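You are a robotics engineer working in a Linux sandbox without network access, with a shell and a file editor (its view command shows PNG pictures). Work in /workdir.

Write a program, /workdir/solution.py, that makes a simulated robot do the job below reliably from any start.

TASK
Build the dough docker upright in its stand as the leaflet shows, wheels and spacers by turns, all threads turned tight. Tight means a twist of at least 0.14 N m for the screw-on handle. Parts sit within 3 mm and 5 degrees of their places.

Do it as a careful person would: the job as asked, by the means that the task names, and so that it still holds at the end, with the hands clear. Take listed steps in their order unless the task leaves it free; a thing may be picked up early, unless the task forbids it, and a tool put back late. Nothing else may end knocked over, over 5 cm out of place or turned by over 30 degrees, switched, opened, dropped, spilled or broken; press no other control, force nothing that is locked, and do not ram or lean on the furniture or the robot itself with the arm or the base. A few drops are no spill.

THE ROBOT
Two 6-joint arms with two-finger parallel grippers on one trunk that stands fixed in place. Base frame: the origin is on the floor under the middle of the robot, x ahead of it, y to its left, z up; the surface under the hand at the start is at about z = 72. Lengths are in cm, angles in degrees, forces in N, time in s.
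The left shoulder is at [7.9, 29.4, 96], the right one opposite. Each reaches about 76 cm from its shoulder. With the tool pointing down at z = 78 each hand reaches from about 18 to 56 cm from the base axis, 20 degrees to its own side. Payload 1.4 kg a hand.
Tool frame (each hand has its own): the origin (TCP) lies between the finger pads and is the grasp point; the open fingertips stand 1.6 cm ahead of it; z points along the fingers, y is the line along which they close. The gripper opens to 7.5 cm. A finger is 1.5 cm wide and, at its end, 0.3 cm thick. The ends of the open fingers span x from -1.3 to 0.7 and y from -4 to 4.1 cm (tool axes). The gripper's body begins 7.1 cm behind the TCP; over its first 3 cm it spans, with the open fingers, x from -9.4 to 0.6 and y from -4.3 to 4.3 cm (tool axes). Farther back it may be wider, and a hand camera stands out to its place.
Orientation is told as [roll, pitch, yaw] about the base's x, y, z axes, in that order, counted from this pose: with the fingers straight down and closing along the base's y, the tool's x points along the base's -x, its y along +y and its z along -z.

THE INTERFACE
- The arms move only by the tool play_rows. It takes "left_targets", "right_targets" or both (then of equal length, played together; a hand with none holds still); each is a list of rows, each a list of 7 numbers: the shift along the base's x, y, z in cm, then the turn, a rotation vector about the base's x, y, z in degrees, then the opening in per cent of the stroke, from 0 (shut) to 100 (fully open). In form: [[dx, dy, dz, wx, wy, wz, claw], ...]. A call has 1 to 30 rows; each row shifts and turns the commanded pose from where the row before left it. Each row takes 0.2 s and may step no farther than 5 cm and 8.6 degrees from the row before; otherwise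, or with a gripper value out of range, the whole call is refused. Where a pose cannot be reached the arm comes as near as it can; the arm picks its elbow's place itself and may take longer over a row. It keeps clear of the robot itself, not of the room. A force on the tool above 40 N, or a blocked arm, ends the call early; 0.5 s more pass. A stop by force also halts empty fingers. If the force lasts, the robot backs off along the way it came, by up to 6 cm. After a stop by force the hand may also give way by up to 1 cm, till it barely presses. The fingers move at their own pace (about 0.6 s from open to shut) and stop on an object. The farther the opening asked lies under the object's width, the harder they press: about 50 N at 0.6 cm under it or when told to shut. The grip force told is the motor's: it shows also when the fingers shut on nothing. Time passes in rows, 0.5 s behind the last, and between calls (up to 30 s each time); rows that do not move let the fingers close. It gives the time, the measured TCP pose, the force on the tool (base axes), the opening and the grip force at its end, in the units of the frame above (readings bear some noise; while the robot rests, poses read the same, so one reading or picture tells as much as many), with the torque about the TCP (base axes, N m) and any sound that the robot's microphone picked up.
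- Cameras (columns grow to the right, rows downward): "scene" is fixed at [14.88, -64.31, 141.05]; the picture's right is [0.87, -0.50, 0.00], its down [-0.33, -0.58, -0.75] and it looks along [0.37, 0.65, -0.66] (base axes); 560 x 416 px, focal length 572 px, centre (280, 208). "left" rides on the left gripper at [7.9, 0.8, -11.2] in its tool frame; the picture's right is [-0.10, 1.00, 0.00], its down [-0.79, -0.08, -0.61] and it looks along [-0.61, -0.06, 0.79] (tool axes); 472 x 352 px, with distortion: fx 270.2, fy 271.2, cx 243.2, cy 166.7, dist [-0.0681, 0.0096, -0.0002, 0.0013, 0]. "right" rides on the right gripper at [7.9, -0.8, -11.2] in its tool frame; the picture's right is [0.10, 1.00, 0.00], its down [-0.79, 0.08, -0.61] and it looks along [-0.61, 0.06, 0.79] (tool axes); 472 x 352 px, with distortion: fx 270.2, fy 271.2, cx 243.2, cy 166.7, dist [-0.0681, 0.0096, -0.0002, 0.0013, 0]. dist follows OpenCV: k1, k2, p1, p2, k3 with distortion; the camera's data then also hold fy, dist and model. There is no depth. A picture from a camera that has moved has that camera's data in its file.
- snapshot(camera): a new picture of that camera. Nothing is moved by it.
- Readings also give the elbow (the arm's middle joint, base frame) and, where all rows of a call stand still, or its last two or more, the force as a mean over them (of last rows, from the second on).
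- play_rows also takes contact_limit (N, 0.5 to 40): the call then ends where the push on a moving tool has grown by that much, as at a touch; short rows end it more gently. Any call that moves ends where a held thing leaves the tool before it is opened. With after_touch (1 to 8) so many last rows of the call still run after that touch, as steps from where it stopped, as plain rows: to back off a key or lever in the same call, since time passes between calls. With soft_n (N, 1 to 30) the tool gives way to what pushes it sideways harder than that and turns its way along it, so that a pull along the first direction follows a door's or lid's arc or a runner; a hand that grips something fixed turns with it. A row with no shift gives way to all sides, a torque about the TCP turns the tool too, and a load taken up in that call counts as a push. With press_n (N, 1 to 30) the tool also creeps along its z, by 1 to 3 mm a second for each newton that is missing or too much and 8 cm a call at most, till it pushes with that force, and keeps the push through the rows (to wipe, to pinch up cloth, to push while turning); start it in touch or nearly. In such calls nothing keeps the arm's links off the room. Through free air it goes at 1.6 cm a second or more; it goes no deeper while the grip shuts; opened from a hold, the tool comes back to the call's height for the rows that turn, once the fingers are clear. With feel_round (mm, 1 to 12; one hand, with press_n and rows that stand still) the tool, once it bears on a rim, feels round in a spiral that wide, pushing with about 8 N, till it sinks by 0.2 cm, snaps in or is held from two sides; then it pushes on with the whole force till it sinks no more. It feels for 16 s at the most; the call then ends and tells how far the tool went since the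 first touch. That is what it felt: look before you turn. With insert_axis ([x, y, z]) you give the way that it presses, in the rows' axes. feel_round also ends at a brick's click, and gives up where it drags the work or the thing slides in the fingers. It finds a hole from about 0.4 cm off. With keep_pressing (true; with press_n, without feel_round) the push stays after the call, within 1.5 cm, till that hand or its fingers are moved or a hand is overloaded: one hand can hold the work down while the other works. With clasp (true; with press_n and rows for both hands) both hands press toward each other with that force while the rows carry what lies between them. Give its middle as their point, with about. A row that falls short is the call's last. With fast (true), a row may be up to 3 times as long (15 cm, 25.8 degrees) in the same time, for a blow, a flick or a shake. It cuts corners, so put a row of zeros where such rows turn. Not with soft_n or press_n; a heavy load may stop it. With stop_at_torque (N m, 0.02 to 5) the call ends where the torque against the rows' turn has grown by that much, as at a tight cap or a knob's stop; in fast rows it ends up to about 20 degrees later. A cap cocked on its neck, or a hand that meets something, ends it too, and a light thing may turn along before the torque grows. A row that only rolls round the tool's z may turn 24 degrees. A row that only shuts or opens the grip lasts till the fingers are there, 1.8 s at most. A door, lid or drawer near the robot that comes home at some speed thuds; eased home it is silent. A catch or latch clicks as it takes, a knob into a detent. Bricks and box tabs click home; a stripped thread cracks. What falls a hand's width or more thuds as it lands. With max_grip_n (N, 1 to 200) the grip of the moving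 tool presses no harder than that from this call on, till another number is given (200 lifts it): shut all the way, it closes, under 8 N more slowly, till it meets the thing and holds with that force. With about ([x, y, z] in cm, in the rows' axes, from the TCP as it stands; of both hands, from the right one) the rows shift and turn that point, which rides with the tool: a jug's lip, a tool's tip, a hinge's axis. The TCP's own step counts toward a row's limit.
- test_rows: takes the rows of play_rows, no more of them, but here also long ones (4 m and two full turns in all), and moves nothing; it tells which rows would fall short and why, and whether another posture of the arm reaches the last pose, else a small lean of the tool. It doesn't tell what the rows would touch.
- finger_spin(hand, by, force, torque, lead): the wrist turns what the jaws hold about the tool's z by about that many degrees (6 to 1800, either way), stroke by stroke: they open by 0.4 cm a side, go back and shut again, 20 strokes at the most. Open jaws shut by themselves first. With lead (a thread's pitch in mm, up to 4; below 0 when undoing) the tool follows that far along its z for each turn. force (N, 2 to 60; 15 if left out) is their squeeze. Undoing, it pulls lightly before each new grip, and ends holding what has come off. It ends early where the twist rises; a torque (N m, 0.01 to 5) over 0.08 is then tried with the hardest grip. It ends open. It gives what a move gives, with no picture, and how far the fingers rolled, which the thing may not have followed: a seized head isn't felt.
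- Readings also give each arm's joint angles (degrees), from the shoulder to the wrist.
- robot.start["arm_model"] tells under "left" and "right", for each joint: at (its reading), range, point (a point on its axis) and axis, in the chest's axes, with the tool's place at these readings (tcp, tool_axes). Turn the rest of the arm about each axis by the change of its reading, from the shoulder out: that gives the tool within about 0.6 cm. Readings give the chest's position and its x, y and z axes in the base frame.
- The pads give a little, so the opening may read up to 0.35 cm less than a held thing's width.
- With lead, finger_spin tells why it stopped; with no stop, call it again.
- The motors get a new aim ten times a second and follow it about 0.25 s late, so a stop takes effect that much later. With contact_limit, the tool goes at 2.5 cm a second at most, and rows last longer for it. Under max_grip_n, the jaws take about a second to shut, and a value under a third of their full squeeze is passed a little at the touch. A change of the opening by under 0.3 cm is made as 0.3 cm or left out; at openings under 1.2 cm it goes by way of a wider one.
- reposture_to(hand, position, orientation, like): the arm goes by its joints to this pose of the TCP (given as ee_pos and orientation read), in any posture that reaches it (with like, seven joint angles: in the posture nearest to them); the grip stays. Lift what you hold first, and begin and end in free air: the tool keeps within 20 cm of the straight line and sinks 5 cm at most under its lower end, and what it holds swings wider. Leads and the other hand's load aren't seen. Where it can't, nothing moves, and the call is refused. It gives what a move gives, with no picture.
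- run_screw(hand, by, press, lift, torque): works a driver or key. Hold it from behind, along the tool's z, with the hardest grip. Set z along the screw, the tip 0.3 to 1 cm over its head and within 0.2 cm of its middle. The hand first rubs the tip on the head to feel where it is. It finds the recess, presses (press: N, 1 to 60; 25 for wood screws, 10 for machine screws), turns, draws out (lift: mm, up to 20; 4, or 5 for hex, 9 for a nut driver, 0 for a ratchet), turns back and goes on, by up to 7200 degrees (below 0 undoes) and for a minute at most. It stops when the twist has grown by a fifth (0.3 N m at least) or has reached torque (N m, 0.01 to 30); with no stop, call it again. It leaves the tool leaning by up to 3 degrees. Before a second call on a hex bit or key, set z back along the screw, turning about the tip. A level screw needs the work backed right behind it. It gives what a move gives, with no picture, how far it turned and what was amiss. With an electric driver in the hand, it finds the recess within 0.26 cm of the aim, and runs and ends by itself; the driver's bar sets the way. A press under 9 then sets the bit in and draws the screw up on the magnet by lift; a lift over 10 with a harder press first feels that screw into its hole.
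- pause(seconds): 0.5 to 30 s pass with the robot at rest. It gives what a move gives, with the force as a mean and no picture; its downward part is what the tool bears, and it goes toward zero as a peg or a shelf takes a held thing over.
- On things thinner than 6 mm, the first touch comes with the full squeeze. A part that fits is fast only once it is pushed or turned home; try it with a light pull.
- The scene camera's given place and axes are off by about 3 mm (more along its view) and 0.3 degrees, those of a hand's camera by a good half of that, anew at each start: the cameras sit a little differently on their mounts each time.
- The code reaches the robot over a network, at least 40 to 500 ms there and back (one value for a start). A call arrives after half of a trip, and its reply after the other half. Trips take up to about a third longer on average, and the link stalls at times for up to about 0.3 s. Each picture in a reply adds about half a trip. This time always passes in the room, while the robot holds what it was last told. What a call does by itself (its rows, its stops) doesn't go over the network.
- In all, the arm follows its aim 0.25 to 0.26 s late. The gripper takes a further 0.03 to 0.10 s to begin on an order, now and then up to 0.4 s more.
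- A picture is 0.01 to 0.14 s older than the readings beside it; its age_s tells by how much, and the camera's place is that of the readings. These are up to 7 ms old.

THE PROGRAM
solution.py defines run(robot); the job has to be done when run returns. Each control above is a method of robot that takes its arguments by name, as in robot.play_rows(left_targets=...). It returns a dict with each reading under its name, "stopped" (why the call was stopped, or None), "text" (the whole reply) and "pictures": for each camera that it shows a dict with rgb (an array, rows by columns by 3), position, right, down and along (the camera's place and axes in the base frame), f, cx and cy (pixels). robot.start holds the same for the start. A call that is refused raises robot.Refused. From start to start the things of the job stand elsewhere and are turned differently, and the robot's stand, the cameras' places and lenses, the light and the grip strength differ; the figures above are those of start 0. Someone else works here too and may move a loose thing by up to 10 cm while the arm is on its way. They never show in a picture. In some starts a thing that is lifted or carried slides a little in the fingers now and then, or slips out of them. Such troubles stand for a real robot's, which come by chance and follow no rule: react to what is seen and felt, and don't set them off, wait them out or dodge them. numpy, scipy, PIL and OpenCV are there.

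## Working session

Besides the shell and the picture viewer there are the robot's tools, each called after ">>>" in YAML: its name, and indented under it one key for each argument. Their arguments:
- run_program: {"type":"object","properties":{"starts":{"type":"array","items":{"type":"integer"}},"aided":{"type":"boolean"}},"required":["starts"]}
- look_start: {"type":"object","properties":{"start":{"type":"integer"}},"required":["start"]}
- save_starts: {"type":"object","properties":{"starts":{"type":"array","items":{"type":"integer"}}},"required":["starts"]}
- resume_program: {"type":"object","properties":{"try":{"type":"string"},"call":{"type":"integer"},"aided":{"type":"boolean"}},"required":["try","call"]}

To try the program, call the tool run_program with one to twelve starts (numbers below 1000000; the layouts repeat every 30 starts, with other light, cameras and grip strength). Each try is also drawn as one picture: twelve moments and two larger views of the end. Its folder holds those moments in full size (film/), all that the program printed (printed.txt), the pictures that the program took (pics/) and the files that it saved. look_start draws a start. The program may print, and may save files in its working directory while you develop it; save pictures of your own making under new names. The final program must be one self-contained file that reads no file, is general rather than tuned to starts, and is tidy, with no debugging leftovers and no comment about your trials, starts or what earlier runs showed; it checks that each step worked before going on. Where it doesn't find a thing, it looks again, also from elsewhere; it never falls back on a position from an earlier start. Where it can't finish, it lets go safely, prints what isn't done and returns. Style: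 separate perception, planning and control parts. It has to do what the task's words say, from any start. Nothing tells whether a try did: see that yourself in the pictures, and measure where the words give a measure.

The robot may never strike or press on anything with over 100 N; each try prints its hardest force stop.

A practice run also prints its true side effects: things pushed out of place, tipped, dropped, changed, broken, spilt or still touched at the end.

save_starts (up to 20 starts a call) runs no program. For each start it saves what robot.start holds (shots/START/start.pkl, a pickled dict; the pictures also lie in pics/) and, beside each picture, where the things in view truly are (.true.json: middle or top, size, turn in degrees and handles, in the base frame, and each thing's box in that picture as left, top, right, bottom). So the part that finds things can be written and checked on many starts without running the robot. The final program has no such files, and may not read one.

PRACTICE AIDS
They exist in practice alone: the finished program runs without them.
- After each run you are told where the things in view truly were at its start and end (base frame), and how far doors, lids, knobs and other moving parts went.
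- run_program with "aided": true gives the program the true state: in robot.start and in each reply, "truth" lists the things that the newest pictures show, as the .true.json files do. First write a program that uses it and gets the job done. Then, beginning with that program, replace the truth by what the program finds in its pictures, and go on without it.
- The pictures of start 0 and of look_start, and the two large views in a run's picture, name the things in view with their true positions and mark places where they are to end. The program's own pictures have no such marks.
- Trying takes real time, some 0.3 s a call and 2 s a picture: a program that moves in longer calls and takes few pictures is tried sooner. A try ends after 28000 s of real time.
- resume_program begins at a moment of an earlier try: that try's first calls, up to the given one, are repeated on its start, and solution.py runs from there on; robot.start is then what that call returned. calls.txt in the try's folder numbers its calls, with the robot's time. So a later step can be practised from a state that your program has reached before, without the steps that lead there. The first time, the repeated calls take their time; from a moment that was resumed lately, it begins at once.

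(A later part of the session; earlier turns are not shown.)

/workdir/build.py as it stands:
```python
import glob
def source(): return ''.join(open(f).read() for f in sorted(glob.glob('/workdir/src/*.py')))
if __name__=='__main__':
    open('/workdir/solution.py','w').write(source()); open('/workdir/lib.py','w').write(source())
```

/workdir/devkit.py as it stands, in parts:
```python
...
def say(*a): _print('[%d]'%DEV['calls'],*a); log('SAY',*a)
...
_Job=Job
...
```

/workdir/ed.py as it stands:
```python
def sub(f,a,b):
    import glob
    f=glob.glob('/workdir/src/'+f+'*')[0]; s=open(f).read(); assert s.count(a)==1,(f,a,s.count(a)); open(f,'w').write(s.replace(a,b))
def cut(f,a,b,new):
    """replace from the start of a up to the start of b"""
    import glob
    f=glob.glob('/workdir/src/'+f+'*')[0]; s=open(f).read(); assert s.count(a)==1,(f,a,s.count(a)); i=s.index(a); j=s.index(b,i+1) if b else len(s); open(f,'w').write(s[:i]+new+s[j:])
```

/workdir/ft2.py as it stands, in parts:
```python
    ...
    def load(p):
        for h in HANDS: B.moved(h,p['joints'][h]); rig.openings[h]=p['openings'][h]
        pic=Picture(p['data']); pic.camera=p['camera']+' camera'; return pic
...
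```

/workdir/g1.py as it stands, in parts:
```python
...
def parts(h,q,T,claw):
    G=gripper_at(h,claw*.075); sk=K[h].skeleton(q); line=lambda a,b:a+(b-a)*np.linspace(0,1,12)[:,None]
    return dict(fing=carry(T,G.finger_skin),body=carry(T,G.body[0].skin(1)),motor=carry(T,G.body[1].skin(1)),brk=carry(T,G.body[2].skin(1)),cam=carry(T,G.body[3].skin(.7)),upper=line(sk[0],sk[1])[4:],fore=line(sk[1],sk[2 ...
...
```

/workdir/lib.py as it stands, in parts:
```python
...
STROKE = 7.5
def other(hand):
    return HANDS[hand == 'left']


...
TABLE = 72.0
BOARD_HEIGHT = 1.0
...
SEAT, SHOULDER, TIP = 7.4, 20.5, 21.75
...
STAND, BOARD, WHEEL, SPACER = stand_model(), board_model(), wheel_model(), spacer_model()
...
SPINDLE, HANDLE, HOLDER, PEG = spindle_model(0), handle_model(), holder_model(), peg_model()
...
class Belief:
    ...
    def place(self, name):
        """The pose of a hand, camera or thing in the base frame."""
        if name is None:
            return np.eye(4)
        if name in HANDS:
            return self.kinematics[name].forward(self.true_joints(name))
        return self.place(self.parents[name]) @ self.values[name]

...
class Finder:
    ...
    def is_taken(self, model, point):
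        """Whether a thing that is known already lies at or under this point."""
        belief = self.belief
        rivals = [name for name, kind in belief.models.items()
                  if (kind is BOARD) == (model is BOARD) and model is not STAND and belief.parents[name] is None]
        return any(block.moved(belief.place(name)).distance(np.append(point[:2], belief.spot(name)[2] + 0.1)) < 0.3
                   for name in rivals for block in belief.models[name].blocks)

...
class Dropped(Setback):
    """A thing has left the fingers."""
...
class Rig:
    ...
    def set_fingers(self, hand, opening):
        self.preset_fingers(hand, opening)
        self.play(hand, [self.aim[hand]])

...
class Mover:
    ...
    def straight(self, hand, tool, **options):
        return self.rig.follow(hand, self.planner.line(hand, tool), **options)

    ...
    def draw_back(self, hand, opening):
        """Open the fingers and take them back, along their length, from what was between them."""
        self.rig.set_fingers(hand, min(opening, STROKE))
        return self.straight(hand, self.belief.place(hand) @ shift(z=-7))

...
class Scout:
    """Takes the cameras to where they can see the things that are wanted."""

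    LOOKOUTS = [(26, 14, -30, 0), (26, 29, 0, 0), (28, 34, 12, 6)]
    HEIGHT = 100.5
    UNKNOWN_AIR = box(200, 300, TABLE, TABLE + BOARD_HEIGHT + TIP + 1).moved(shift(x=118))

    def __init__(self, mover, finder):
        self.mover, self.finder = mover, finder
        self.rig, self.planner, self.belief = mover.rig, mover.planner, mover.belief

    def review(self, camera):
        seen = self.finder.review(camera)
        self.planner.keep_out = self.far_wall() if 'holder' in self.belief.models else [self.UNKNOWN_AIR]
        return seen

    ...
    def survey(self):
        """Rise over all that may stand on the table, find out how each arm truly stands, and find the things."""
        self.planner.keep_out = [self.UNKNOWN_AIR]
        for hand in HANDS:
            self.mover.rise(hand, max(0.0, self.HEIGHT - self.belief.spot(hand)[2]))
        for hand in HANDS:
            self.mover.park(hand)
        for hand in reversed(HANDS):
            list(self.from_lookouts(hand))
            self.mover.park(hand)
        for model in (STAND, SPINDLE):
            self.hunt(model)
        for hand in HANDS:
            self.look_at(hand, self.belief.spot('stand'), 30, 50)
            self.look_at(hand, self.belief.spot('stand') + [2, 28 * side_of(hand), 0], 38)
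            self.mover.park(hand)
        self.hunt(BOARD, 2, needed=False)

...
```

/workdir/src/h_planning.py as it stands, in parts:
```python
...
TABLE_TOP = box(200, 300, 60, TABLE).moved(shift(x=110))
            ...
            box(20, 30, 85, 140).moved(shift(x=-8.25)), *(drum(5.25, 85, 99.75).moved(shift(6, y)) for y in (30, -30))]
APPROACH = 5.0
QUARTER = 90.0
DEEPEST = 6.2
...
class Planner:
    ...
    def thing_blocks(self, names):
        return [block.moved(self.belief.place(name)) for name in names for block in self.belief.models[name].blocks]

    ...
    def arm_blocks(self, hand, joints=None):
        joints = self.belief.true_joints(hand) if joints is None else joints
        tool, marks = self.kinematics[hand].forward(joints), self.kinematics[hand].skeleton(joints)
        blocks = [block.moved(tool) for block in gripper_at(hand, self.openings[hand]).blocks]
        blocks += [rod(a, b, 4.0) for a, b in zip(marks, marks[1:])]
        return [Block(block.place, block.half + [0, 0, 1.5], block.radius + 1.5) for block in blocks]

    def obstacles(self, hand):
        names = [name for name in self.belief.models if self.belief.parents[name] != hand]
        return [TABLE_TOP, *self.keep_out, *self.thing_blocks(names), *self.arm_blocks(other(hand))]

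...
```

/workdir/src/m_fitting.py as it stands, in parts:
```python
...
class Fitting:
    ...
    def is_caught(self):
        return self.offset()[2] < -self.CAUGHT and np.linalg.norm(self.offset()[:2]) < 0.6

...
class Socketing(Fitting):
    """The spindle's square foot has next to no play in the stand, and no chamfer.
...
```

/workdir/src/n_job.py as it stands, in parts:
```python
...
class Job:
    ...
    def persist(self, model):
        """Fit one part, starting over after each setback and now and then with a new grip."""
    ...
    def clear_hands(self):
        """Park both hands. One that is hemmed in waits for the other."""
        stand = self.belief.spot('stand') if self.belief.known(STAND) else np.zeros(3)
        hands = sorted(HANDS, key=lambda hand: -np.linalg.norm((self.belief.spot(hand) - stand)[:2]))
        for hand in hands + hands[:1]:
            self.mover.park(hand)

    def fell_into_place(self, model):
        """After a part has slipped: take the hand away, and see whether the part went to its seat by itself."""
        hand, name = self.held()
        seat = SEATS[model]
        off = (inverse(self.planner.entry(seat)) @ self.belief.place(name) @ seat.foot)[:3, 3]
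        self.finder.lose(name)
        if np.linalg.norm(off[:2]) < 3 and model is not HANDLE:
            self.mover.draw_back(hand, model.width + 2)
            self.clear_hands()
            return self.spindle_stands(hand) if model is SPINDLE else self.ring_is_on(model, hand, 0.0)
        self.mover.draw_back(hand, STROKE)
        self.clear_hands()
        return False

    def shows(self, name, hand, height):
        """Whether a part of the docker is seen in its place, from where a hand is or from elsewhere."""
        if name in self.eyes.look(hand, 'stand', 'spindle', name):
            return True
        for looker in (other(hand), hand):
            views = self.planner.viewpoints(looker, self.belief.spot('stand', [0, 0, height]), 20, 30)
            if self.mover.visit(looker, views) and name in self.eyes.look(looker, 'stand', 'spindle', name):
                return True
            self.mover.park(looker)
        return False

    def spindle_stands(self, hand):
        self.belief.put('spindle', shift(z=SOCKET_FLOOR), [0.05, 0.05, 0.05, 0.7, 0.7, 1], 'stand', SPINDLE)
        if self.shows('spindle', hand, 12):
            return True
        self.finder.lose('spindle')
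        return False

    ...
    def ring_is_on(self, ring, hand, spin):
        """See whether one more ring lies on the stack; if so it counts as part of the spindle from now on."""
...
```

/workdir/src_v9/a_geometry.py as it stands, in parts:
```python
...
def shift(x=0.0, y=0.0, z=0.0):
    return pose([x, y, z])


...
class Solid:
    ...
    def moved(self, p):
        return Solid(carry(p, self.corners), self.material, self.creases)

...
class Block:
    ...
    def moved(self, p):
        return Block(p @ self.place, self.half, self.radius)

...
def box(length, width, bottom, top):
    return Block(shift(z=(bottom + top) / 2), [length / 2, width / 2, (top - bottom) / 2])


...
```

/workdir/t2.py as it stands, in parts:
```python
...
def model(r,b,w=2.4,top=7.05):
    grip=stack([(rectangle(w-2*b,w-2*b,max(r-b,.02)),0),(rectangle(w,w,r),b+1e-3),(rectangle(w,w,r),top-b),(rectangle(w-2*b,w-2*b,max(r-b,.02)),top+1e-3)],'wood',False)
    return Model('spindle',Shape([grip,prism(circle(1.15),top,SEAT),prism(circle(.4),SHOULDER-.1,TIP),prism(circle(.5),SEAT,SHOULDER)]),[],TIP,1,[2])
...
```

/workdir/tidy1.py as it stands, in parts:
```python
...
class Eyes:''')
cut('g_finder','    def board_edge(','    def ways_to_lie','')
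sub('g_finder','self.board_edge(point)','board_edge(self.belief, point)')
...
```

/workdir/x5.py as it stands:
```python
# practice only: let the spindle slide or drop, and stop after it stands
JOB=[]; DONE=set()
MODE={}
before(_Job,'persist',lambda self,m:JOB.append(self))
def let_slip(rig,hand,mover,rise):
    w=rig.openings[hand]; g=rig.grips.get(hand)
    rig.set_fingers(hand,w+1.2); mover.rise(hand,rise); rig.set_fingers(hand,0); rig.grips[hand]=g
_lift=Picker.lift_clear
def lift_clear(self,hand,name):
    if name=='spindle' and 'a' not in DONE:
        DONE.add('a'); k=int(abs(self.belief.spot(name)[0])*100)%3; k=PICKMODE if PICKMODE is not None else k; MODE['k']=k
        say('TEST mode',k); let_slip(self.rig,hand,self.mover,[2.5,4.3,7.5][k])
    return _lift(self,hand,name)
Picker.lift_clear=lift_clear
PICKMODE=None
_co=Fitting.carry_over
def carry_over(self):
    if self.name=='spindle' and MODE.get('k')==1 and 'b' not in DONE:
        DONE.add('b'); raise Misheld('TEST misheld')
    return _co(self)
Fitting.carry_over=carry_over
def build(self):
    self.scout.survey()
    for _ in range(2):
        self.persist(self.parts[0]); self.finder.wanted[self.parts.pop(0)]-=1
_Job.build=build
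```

```bash
cd /workdir && awk '$1>=40 && $1<=125' runs/034_start329/log.txt | grep -v "see .* \(board\|spacer\|wheel\|stand\|left\|right\|handle\)\|find \(spacer\|wheel\|handle\)" | cut -c1-140 | head -64; python3 - <<'E'
import pickle
s,P=pickle.load(open('/workdir/runs/034_start329/pics.pkl','rb')); last=None
for p in P:
    t=[(x['name'][7:],x['centre'],x['yaw'],x['tilt']) for x in p['truth'] or () if x['name'] in('docker parts board','docker spindle')]
    if t!=last and p['n']<135 and t: print(p['n'],t)
    last=t or last
E
```

```text
  40   86.0   go trim right [ 46.14 -37.1   90.18] miss [-0.01  0.01 -0.09] F [ 0.1 -0.5 -1.1] Tz 0.03 w 5.0
  41   86.0    see right spindle ok 0.92 len 537 share 0.53 surp 2 [-0.07  0.03  0.12 -0.09  0.07 -1.93]
  42   88.4   grip right True 0.88
  42   88.4 SAY TEST mode 2
  44   91.7   go straight right [ 46.48 -37.2   97.89] miss [ 0.26 -0.02  0.24] F [-2.   0.8 -2.9] Tz 0.03 w 2.08
  46   95.0 SAY a part slipped out of the right hand.
  46   95.0 FELL_INTO_PLACE spindle
  48   98.4   go straight right [ 42.71 -36.33 111.48] miss [ 0.05 -0.02  0.26] F [-2.4  0.4 -4.8] Tz 0.06 w 7.52
  49  101.0   go visit right [ 30.02 -33.09 101.24] miss [ 0.02 -0.09  0.24] F [ 1.9 -0.6  1.3] Tz -0.06 w 7.52
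  49  101.0 VIEWS spindle
  50  103.3   go visit right [ 37.31 -36.61  89.81] miss [-0.58  0.04  0.17] F [-4.5  0.8 -0.8] Tz 0.02 w 7.52
  52  107.6   go visit right [ 30.03 -32.79 101.12] miss [0.03 0.21 0.12] F [ 2.8 -1.3  1.1] Tz -0.02 w 7.52
  53  112.7   go visit left [ 38.16 -22.41  80.02] miss [-0.21  0.37 -0.53] F [-4.2  6.1 -0.1] Tz 0.06 w 7.52
  55  120.9   go visit left [ 30.15  32.99 101.23] miss [ 0.15 -0.01  0.23] F [4.6 0.5 2. ] Tz -0.06 w 7.52
  56  124.2   go visit right [ 26.04 -14.06 100.45] miss [ 0.04 -0.06 -0.05] F [-1.9 -2.9 -2.1] Tz 0.04 w 7.52
  58  128.3   go visit right [ 25.93 -29.28 100.37] miss [-0.07 -0.28 -0.13] F [1.2 0.6 0.7] Tz -0.01 w 7.52
  60  131.7   go visit right [ 28.02 -34.07 100.37] miss [ 0.02 -0.07 -0.13] F [-1.2 -0.5 -1. ] Tz 0.06 w 7.52
  61  131.7    find spindle [ 68.5  -37.25  78.  ] 0.66 NO
  62  134.4   go visit right [ 30.07 -32.83 100.85] miss [ 0.07  0.17 -0.15] F [-2.3  0.1 -1.6] Tz -0.01 w 7.52
  63  137.8   go visit left [ 26.09  13.71 100.63] miss [ 0.09 -0.29  0.13] F [-3.   3.6 -3.2] Tz -0.03 w 7.52
  65  142.3   go visit left [ 25.89  29.16 100.57] miss [-0.11  0.16  0.07] F [ 0.1 -0.6 -1. ] Tz 0.02 w 7.52
  67  145.3   go visit left [ 27.79  34.07 100.69] miss [-0.21  0.07  0.19] F [-1.9 -0.8 -2.6] Tz 0.07 w 7.52
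  69  147.9   go visit left [ 30.03  33.09 100.88] miss [ 0.03  0.09 -0.12] F [-3.7  1.  -2.3] Tz 0.03 w 7.52
  71  153.7   go visit right [ 24.75 -29.76  82.68] miss [ 0.22 -0.04  0.11] F [ 0.4 -1.6  2.2] Tz -0.01 w 7.52
  72  153.7    find stand [ 35.2 -36.8  73.2] 0.56 NO
  73  159.1   go visit right [ 38.18 -28.85  82.48] miss [-0.09 -0.07 -0.08] F [-6.3 -0.1  1. ] Tz 0.07 w 7.52
  75  165.9   go visit right [ 52.11 -28.61  82.5 ] miss [-0.14  0.1  -0.06] F [-10.3   0.9  -0.2] Tz -0.04 w 7.52
  77  173.2   go visit right [ 25.9  -44.19  82.85] miss [ 1.12 -0.49  0.29] F [ 5.2 -3.3  1. ] Tz 0.02 w 7.52
  78  173.2    find spindle [ 27.25 -41.75  78.  ] 0.54 NO
  79  179.7   go visit right [ 37.89 -44.46  82.76] miss [-0.52  0.12  0.2 ] F [-4.1  3.1  0.8] Tz 0.01 w 7.52
  81  185.4   go visit right [ 50.82 -44.71  82.76] miss [-0.61  0.08  0.65] F [-9.2  1.4  1. ] Tz 0.05 w 7.52
  83  193.3   go visit right [ 25.97 -11.56  82.72] miss [0.07 0.12 0.16] F [ 4.   1.9 -0.5] Tz -0.03 w 7.52
  85  198.7   go visit right [ 39.11 -10.9   82.26] miss [-0.05 -0.01 -0.3 ] F [-2.1  0.4 -0.1] Tz -0.02 w 7.52
  87  203.5   go visit right [ 50.98 -11.27  81.46] miss [-0.22 -0.2  -0.1 ] F [-9.8 -4.3  0.1] Tz 0.02 w 7.52
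  89  210.4   go visit right [ 29.82 -33.1  101.13] miss [-0.18 -0.1   0.13] F [1.1 0.7 0.6] Tz -0.04 w 7.52
  90  213.6   go visit left [24.75 28.87 82.36] miss [-0.02  0.08  0.1 ] F [0.  0.8 2.1] Tz 0.03 w 7.52
  92  218.4   go visit left [39.1  28.48 82.29] miss [ 0.36 -0.18  0.04] F [-4.8  0.  -0.4] Tz -0.05 w 7.52
  94  225.9   go visit left [52.75 28.52 81.94] miss [ 0.02 -0.09 -0.31] F [-8.2  0.1 -1.8] Tz 0.04 w 7.52
  96  233.2   go visit left [24.95 43.61 82.14] miss [-0.29 -0.31 -0.12] F [ 4.3  1.8 -0.4] Tz -0.01 w 7.52
  98  238.7   go visit left [39.05 44.65 82.21] miss [ 0.15 -0.05 -0.04] F [-5.4 -1.  -0.2] Tz -0.02 w 7.52
  99  238.7    find spindle [49.75 45.5  78.  ] 0.51 NO
 100  245.2   go visit left [51.69 44.65 81.94] miss [-0.25 -0.22  0.1 ] F [-10.   -2.7  -1.3] Tz 0.0 w 7.52
 102  252.8   go visit left [26.06 11.34 82.27] miss [-0.15  0.06  0.02] F [ 2.4 -2.  -1.3] Tz -0.02 w 7.52
 104  258.2   go visit left [39.94 10.7  82.25] miss [0.4  0.13 0.  ] F [-5.3  2.5 -0.3] Tz -0.02 w 7.52
 106  263.5   go visit left [51.87 10.85 81.3 ] miss [ 0.21  0.07 -0.05] F [-6.7  3.4 -0.1] Tz -0.02 w 7.52
 108  270.2   go visit left [ 29.97  32.88 101.01] miss [-0.03 -0.12  0.01] F [ 2.3 -1.   0.9] Tz 0.05 w 7.52
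 108  270.2 SAY no spindle was found.
 108  270.2 VIEWS spindle
 109  273.5   go visit right [ 26.02 -14.02 100.57] miss [ 0.02 -0.02  0.07] F [-3.1 -1.6 -3.4] Tz 0.07 w 7.52
 110  273.5    find spindle [ 40.75 -32.5   78.  ] 0.85 ok
 110  273.5 PICK spindle right cost 1.10 [ 42.07 -33.36  73.  ] slope 0 tilt 35 
 111  280.9   go visit right [ 41.67 -33.58  94.62] miss [-0.42 -0.23 -0.62] F [-3.9  0.2 -0.6] Tz 0.1 w 5.0
 112  280.9    see right spindle ok 0.81 len 353 share 0.39 surp 1 [ 0.23 -0.02  0.03 -0.21 -0.22  0.39]
 113  284.6   go straight right [ 42.26 -33.27  93.65] miss [ 0.12  0.06 -0.09] F [ 2.6 -0.8  1.8] Tz -0.03 w 5.0
 114  285.9   go straight right [ 42.24 -33.18  91.83] miss [0.09 0.14 0.09] F [ 0.5 -0.4  2.7] Tz -0.01 w 5.0
 115  285.9    see right spindle ok 0.87 len 451 share 0.44 surp 8 [ 0.02  0.12 -0.15 -0.16  0.36 -0.8 ]
 116  287.8   go straight right [ 42.18 -33.4   90.44] miss [-0.06 -0.08 -0.09] F [-2.3  0.5  0.9] Tz -0.1 w 5.0
 117  288.9   go trim right [ 42.32 -33.38  90.26] miss [0.07 0.02 0.02] F [0.5 0.2 0.7] Tz -0.06 w 5.0
 118  288.9    see right spindle ok 0.87 len 525 share 0.51 surp 2 [-0.09 -0.09 -0.   -0.11  0.28 -5.53]
 119  291.3   grip right True 0.88
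 120  293.3   go straight right [ 42.13 -33.29  97.44] miss [-0.19  0.03 -0.2 ] F [-2.5 -0.1 -4.7] Tz -0.03 w 0.88
 121  293.3    see right spindle ok 0.91 len 349 share 0.38 surp 2 [ 0.49  0.04  0.    0.2  -1.27 -7.93]
 121  293.3 HELD spindle [-0.08 -0.02 -0.06  2.16 -1.53  3.33] [ 1.8  -0.41 -0.2  -1.63  1.58 -1.54]
 121  293.3 PRESENT
8 [('spindle', [44.9, -37.7, 83.9], -94.0, 0), ('parts board', [43.4, -30.5, 73.7], -94.0, 0)]
78 [('spindle', [26.3, -41.5, 83.9], -127.0, 7), ('parts board', [29.8, -35.4, 73.7], -127.0, 0)]
80 [('spindle', [28.8, -42.3, 84.0], -126.0, 8), ('parts board', [30.1, -35.4, 73.7], -126.0, 0)]
82 [('spindle', [40.7, -43.7, 84.0], -112.0, 9), ('parts board', [40.1, -37.1, 73.7], -112.0, 0)]
84 [('parts board', [41.0, -26.7, 73.7], -105.0, 0)]
105 [('spindle', [41.1, -33.9, 83.9], -105.0, 0), ('parts board', [41.0, -26.7, 73.7], -105.0, 0)]
107 [('parts board', [41.0, -26.7, 73.7], -105.0, 0)]
110 [('spindle', [41.1, -33.9, 83.9], -105.0, 0), ('parts board', [41.0, -26.7, 73.7], -105.0, 0)]
121 [('spindle', [41.0, -33.9, 91.2], -106.0, 1), ('parts board', [41.0, -26.7, 73.7], -105.0, 0)]
123 [('spindle', [48.1, 2.5, 92.6], -46.0, 1), ('parts board', [41.0, -26.7, 73.7], -105.0, 0)]
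127 [('spindle', [48.1, 2.6, 92.6], -46.0, 1), ('parts board', [41.0, -26.7, 73.7], -105.0, 0)]
129 [('spindle', [45.9, 2.2, 89.6], -44.0, 13), ('parts board', [41.0, -26.7, 73.7], -105.0, 0)]
132 [('spindle', [45.9, 2.1, 88.3], -43.0, 13), ('parts board', [41.0, -26.7, 73.7], -105.0, 0)]
```

```bash
cd /workdir && python3 - <<'E'
from ed import *
sub('h_',"APPROACH = 5.0\n","UNKNOWN_AIR = box(200, 300, TABLE, TABLE + BOARD_HEIGHT + TIP + 1).moved(shift(x=118))\nAPPROACH = 5.0\n")
sub('h_',"""        names = [name for name in self.belief.models if self.belief.parents[name] != hand]
        return [TABLE_TOP, *self.keep_out, *self.thing_blocks(names), *self.arm_blocks(other(hand))]""",
"""        \"\"\"All that a hand has to keep off. While the spindle's place is not known, it may stand anywhere.\"\"\"
        names = [name for name in self.belief.models if self.belief.parents[name] != hand]
        ground = TABLE_TOP if 'spindle' in self.belief.models else UNKNOWN_AIR
        return [ground, *self.keep_out, *self.thing_blocks(names), *self.arm_blocks(other(hand))]""")
sub('h_',"box(200, 300, TABLE, TABLE + BOARD_HEIGHT + TIP + 1)","box(200, 300, 60, TABLE + BOARD_HEIGHT + TIP + 1)")
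sub('h_',"""        ground = TABLE_TOP if 'spindle' in self.belief.models else UNKNOWN_AIR
        return [ground, *self.keep_out,""","""        ground = [TABLE_TOP] if 'spindle' in self.belief.models else [TABLE_TOP, UNKNOWN_AIR]
        return [*ground, *self.keep_out,""")
sub('k_',"    UNKNOWN_AIR = box(200, 300, TABLE, TABLE + BOARD_HEIGHT + TIP + 1).moved(shift(x=118))\n","")
sub('k_',"else [self.UNKNOWN_AIR]","else []")
sub('k_',"        self.planner.keep_out = [self.UNKNOWN_AIR]\n","")
sub('g_finder',"""        rivals = [name for name, kind in belief.models.items()
                  if (kind is BOARD) == (model is BOARD) and model is not STAND and belief.parents[name] is None]
""","""        rivals = [name for name, kind in belief.models.items() if (kind is BOARD) == (model is BOARD)
                  and model is not STAND and (model, kind) != (SPINDLE, HOLDER) and belief.parents[name] is None]
""")
cut('n_',"        if np.linalg.norm(off[:2]) < 3 and model is not HANDLE:","    def shows(",'''        over_seat = np.linalg.norm(off[:2]) < 3 and model is not HANDLE
        self.mover.draw_back(hand, model.width + 2 if over_seat else STROKE)
        fitted = over_seat and (self.spindle_stands(hand) if model is SPINDLE else self.ring_is_on(model, hand, 0.0))
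        self.clear_hands()
        return fitted

''')
E
awk 'length>120' src/*.py; grep -n "class Block" -A22 src/a_geometry.py; sed -i 's/^PICKMODE=None/PICKMODE=2/' x5.py; cat >> x5.py <<'E'
import os
_enter=Socketing.enter
def enter(self,corner,twist):
    r=_enter(self,corner,twist)
    if 'c' not in DONE and self.is_caught():
        DONE.add('c'); say('TEST drop in the socket'); self.rig.set_fingers(self.hand,3); self.mover.straight(self.hand,self.belief.place(self.hand)@shift(z=-6.5)); self.rig.set_fingers(self.hand,0)
        raise Dropped('TEST')
    return r
Socketing.enter=enter
def build(self):
    self.scout.survey(); self.persist(self.parts[0]); self.parts.pop(0)
_Job.build=build
E
./mk.sh "" x5.py
```

```text
167:class Block:
168-    """An obstacle: a box of given half sizes, grown by a radius round its z (a cylinder if they are 0)."""
169-
170-    def __init__(self, place, half, radius=0.0):
171-        self.place, self.half, self.radius = place, np.asarray(half, float), radius
172-
173-    def moved(self, p):
174-        return Block(p @ self.place, self.half, self.radius)
175-
176-    def distance(self, points):
177-        """The distance of points from the block; below 0 inside."""
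178-        x, y, z = np.moveaxis(np.abs((points - self.place[:3, 3]) @ self.place[:3, :3]) - self.half, -1, 0)
179-        side = np.hypot(np.maximum(x, 0), np.maximum(y, 0)) + np.minimum(np.maximum(x, y), 0) - self.radius
180-        return np.hypot(np.maximum(side, 0), np.maximum(z, 0)) + np.minimum(np.maximum(side, z), 0)
181-
182-
183-def box(length, width, bottom, top):
184-    return Block(shift(z=(bottom + top) / 2), [length / 2, width / 2, (top - bottom) / 2])
185-
186-
187-def drum(radius, bottom, top):
188-    return Block(shift(z=(bottom + top) / 2), [0, 0, (top - bottom) / 2], radius)
189-
```

>>> run_program:
  starts: [329,355,364]
  aided: true

```text
start 329: the program ran to its end; ended at 162 s after 89 calls; force stops 0; side effects: none; picture: runs/035_start329/film.png
truly, at the start (base frame, cm): docker stand middle [48.1, 2.3, 74.6], turned -130.0 degrees; docker spindle middle [44.9, -37.7, 83.9], turned -94.0 degrees; spiked wheel middle [42.5, 17.5, 73.9], turned 108.0 degrees; red spacer middle [48.9, -38.1, 73.5], turned 167.0 degrees; spiked wheel middle [35.8, 30.4, 73.9], turned 20.0 degrees; red spacer middle [42.7, -16.3, 73.1], turned -122.0 degrees; spiked wheel middle [59.6, 35.5, 73.9], turned 33.0 degrees; red spacer middle [32.0, -30.4, 73.5], turned -11.0 degrees; spiked wheel middle [47.6, 27.6, 73.9], turned 98.0 degrees; red spacer middle [55.6, -35.4, 73.5], turned -94.0 degrees; spiked wheel middle [52.9, 17.9, 73.9], turned 7.0 degrees; screw-on handle middle [34.1, -35.2, 74.2], turned -32.0 degrees; spiked wheel board middle [45.5, 29.0, 72.5], turned -90.0 degrees; red towel middle [49.9, 55.2, 74.2], its own corners [[45.6, 44.7, 74.6], [58.8, 48.7, 72.3], [50.9, 51.4, 78.0], [40.0, 65.9, 72.3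]], 19% lying open; docker parts board middle [43.4, -30.5, 73.7], turned -94.0 degrees
truly, at the end (base frame, cm): docker stand middle [48.1, 2.3, 74.6], turned -130.0 degrees; docker spindle middle [48.1, 2.3, 84.1], turned -40.0 degrees; spiked wheel middle [42.5, 17.5, 73.9], turned 108.0 degrees; red spacer middle [48.9, -38.1, 73.5], turned 167.0 degrees; spiked wheel middle [35.8, 30.4, 73.9], turned 20.0 degrees; red spacer middle [42.7, -16.3, 73.1], turned -122.0 degrees; spiked wheel middle [59.6, 35.5, 73.9], turned 33.0 degrees; red spacer middle [32.0, -30.4, 73.5], turned -11.0 degrees; spiked wheel middle [47.6, 27.6, 73.9], turned 98.0 degrees; red spacer middle [55.6, -35.4, 73.5], turned -94.0 degrees; spiked wheel middle [52.9, 17.9, 73.9], turned 7.0 degrees; screw-on handle middle [34.1, -35.2, 74.2], turned -28.0 degrees; docker parts board middle [43.4, -30.5, 73.7], turned -94.0 degrees; spiked wheel board middle [45.5, 29.0, 72.5], turned -90.0 degrees; red towel middle [49.9, 55.2, 74.2], its own corners [[45.6, 44.7, 74.6], [58.8, 48.7, 72.3], [50.9, 51.4, 78.0], [40.0, 65.9, 72.3]], 19% lying open
[39] TEST mode 2
[43] a part slipped out of the right hand.
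[81] TEST drop in the socket
[84] TEST.
[89] Not done. Still to fit: wheel, spacer, wheel, spacer, wheel, spacer, wheel, spacer, wheel, handle
[89] END t 162.1 cpu 25

start 355: the program ran to its end; ended at 178 s after 94 calls; force stops 0; side effects: none; picture: runs/035_start355/film.png
truly, at the start (base frame, cm): docker stand middle [42.8, 6.0, 74.6], turned 5.0 degrees; docker spindle middle [43.0, -33.0, 83.9], turned -89.0 degrees; spiked wheel middle [28.1, 19.7, 73.5], turned 14.0 degrees; red spacer middle [51.8, -33.9, 73.5], turned -149.0 degrees; spiked wheel middle [28.2, 35.5, 73.9], turned 2.0 degrees; red spacer middle [35.8, -12.8, 73.5], turned -71.0 degrees; spiked wheel middle [56.2, 37.8, 73.6], turned 69.0 degrees; red spacer middle [28.3, -29.1, 73.5], turned 19.0 degrees; spiked wheel middle [37.4, 33.4, 73.9], turned 144.0 degrees; red spacer middle [47.3, -31.2, 73.5], turned -79.0 degrees; spiked wheel middle [42.3, 21.1, 73.9], turned 1.0 degrees; screw-on handle middle [28.8, -15.3, 74.2], turned 158.0 degrees; spiked wheel board middle [39.1, 34.2, 72.5], turned -92.0 degrees; docker parts board middle [40.9, -26.0, 73.7], turned -89.0 degrees; red towel middle [44.9, 60.2, 74.2], its own corners [[40.6, 49.7, 74.6], [53.8, 53.7, 72.3], [45.9, 56.4, 78.0], [35.0, 71.0, 72.3]], 19% lying open
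truly, at the end (base frame, cm): docker stand middle [42.8, 6.0, 74.6], turned 5.0 degrees; docker spindle middle [42.8, 6.0, 84.1], turned 5.0 degrees; spiked wheel middle [28.1, 19.7, 73.5], turned 14.0 degrees; red spacer middle [51.8, -34.0, 73.5], turned -149.0 degrees; spiked wheel middle [28.2, 35.5, 73.9], turned 2.0 degrees; red spacer middle [35.8, -12.8, 73.5], turned -71.0 degrees; spiked wheel middle [56.2, 37.8, 73.6], turned 69.0 degrees; red spacer middle [28.3, -29.1, 73.5], turned 19.0 degrees; spiked wheel middle [37.4, 33.4, 73.9], turned 144.0 degrees; red spacer middle [47.3, -31.2, 73.5], turned -79.0 degrees; spiked wheel middle [42.3, 21.1, 73.9], turned 1.0 degrees; screw-on handle middle [28.7, -15.3, 74.2], turned 154.0 degrees; spiked wheel board middle [39.1, 34.2, 72.5], turned -92.0 degrees; docker parts board middle [40.9, -26.0, 73.7], turned -89.0 degrees; red towel middle [44.9, 60.2, 74.2], its own corners [[40.6, 49.7, 74.6], [53.8, 53.7, 72.3], [45.9, 56.4, 78.0], [35.0, 71.0, 72.3]], 19% lying open
[39] TEST mode 2
[43] a part slipped out of the right hand.
[85] TEST drop in the socket
[88] TEST.
[94] Not done. Still to fit: wheel, spacer, wheel, spacer, wheel, spacer, wheel, spacer, wheel, handle
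[94] END t 178.0 cpu 29

start 364: the program ran to its end; ended at 148 s after 89 calls; force stops 0; side effects: none; picture: runs/035_start364/film.png
truly, at the start (base frame, cm): docker stand middle [40.6, -12.1, 74.6], turned -125.0 degrees; docker spindle middle [42.5, -46.0, 83.9], turned -90.0 degrees; spiked wheel middle [40.9, 4.9, 73.9], turned 168.0 degrees; red spacer middle [51.4, -49.9, 73.5], turned 14.0 degrees; spiked wheel middle [37.1, 19.9, 73.9], turned -73.0 degrees; red spacer middle [31.2, -31.8, 73.5], turned -147.0 degrees; spiked wheel middle [56.7, 28.9, 73.9], turned 175.0 degrees; red spacer middle [28.7, -40.7, 73.5], turned 159.0 degrees; spiked wheel middle [45.3, 24.9, 73.9], turned -75.0 degrees; red spacer middle [52.6, -45.5, 73.5], turned 149.0 degrees; spiked wheel middle [46.9, 15.2, 73.9], turned -171.0 degrees; screw-on handle middle [39.5, -29.3, 74.2], turned 35.0 degrees; spiked wheel board middle [43.2, 18.2, 72.5], turned -87.0 degrees; docker parts board middle [40.5, -39.0, 73.7], turned -90.0 degrees; docker leaflet middle [70.3, -24.8, 85.3], turned -95.0 degrees
truly, at the end (base frame, cm): docker stand middle [40.6, -12.1, 74.6], turned -125.0 degrees; docker spindle middle [40.5, -12.1, 84.1], turned -35.0 degrees; spiked wheel middle [40.9, 4.9, 73.9], turned 168.0 degrees; red spacer middle [51.4, -49.9, 73.5], turned 14.0 degrees; spiked wheel middle [37.1, 19.9, 73.9], turned -73.0 degrees; red spacer middle [31.2, -31.8, 73.5], turned -147.0 degrees; spiked wheel middle [56.7, 28.9, 73.9], turned 175.0 degrees; red spacer middle [28.7, -40.7, 73.5], turned 159.0 degrees; spiked wheel middle [45.3, 24.9, 73.9], turned -75.0 degrees; red spacer middle [52.6, -45.5, 73.5], turned 149.0 degrees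; spiked wheel middle [46.9, 15.2, 73.9], turned -171.0 degrees; screw-on handle middle [39.5, -29.3, 74.2], turned 42.0 degrees; docker parts board middle [40.5, -39.0, 73.7], turned -90.0 degrees; red towel middle [44.9, 45.2, 74.2], its own corners [[40.6, 34.7, 74.6], [53.8, 38.7, 72.3], [45.9, 41.4, 78.0], [35.0, 56.0, 72.3]], 19% lying open; spiked wheel board middle [43.2, 18.2, 72.5], turned -87.0 degrees
[39] TEST mode 2
[43] a part slipped out of the right hand.
[81] TEST drop in the socket
[84] TEST.
[89] Not done. Still to fit: wheel, spacer, wheel, spacer, wheel, spacer, wheel, spacer, wheel, handle
[89] END t 148.0 cpu 24
```

```bash
cd /workdir && python3 - <<'E'
from ed import *
sub('h_',"box(200, 300, 60, TABLE + BOARD_HEIGHT + TIP + 1)","box(200, 300, 0, TABLE + BOARD_HEIGHT + TIP + 1)")
E
python3 build.py && rm -rf src_v10 && cp -r src src_v10 && cp solution.py final_v10.py && python3 -m pyflakes solution.py 2>&1 | head; nproc; (for s in "0 4 9 14" "19 25 28 29" "3 6 11 17"; do python3 -W error::RuntimeWarning fake.py $s 2>&1 | tail -8 | cut -c1-160 & done; wait); diff <(cat src_v8/*.py) solution.py | grep -c '^[<>]'
```

```text
python3.13: No module named pyflakes
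2
19 S10 spi:r0.3 whe:l0.1 spa:r0.0 whe:l0.1 spa:r0.0 whe:l0.1 spa:r0.1 whe:l0.9 spa:r0.8 whe:l0.9 han:r1.8 calls 311 pics 176 t 667 32s
25 S10 spi:r1.1 whe:l0.1 spa:r0.0 whe:l0.1 spa:r0.1 whe:l0.1 spa:r0.4 whe:l0.4 spa:r1.0 whe:l1.0 han:l3.2 calls 313 pics 176 t 675 32s
28 S10 spi:r0.5 whe:l0.0 spa:r0.0 whe:l0.1 spa:r0.0 whe:l0.1 spa:r0.1 whe:l0.8 spa:r1.0 LAY spa:r0.0 whe:l1.0 han:r4.3 calls 325 pics 182 t 696 41s
29 S10 spi:r0.6 whe:l0.1 spa:r0.1 whe:l0.1 spa:r0.4 whe:l0.1 spa:r0.9 whe:l0.1 spa:r1.3 whe:l0.5 han:r0.1 LAY han:r2.0 calls 324 pics 182 t 686 32s
0 S10 spi:r0.8 whe:l0.1 spa:r0.1 whe:l0.1 spa:l0.6 whe:l0.1 spa:r0.6 whe:l0.5 spa:l0.9 whe:l0.9 han:r1.6 calls 314 pics 176 t 677 36s
4 S10 spi:r0.2 whe:l0.0 spa:r0.5 whe:l0.0 spa:r0.1 whe:l0.1 spa:r0.9 whe:l0.1 spa:r0.9 whe:l0.1 han:r0.1 LAY han:l1.3 calls 325 pics 181 t 697 36s
9 S35 spi:r0.2 whe:l0.1 spa:r0.0 whe:l0.1 spa:r0.1 whe:l0.2 spa:r0.1 whe:l0.8 spa:l2.7 whe:l1.3 han:l0.7 LAY han:r2.0 calls 358 pics 207 t 807 57s
14 S35 spi:r0.6 whe:l0.1 spa:r0.1 whe:l0.1 spa:r0.1 whe:l0.2 spa:r1.4 LAY spa:r0.1 whe:l0.5 spa:r5.9 whe:l1.3 han:r3.3 calls 352 pics 206 t 777 37s
3 S17 spi:r0.5 whe:l0.0 spa:r0.0 whe:l0.1 spa:r0.0 whe:l0.1 spa:r0.1 whe:l0.2 spa:r1.0 whe:l1.1 han:r0.1 LAY han:r2.4 calls 334 pics 188 t 722 42s
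6 S10 spi:r0.6 whe:l0.0 spa:r0.0 whe:l0.0 spa:r0.1 whe:l0.1 spa:r1.1 whe:l0.6 spa:r1.1 LAY spa:r0.0 whe:l0.9 han:r0.1 LAY han:l1.6 calls 338 pics 187 t 732 50s
11 S10 spi:r0.4 whe:l0.0 spa:r0.3 whe:l0.1 spa:r0.4 whe:l0.1 spa:r1.0 whe:l0.9 spa:r2.0 whe:l1.0 han:r0.2 LAY han:r2.6 calls 328 pics 182 t 746 66s
17 S10 spi:r0.6 whe:l0.1 spa:r0.1 whe:l0.1 spa:r0.1 whe:l0.2 spa:l0.7 whe:l0.6 spa:r1.1 LAY spa:r0.3 whe:l1.0 han:r4.0 calls 323 pics 182 t 694 28s
127
```

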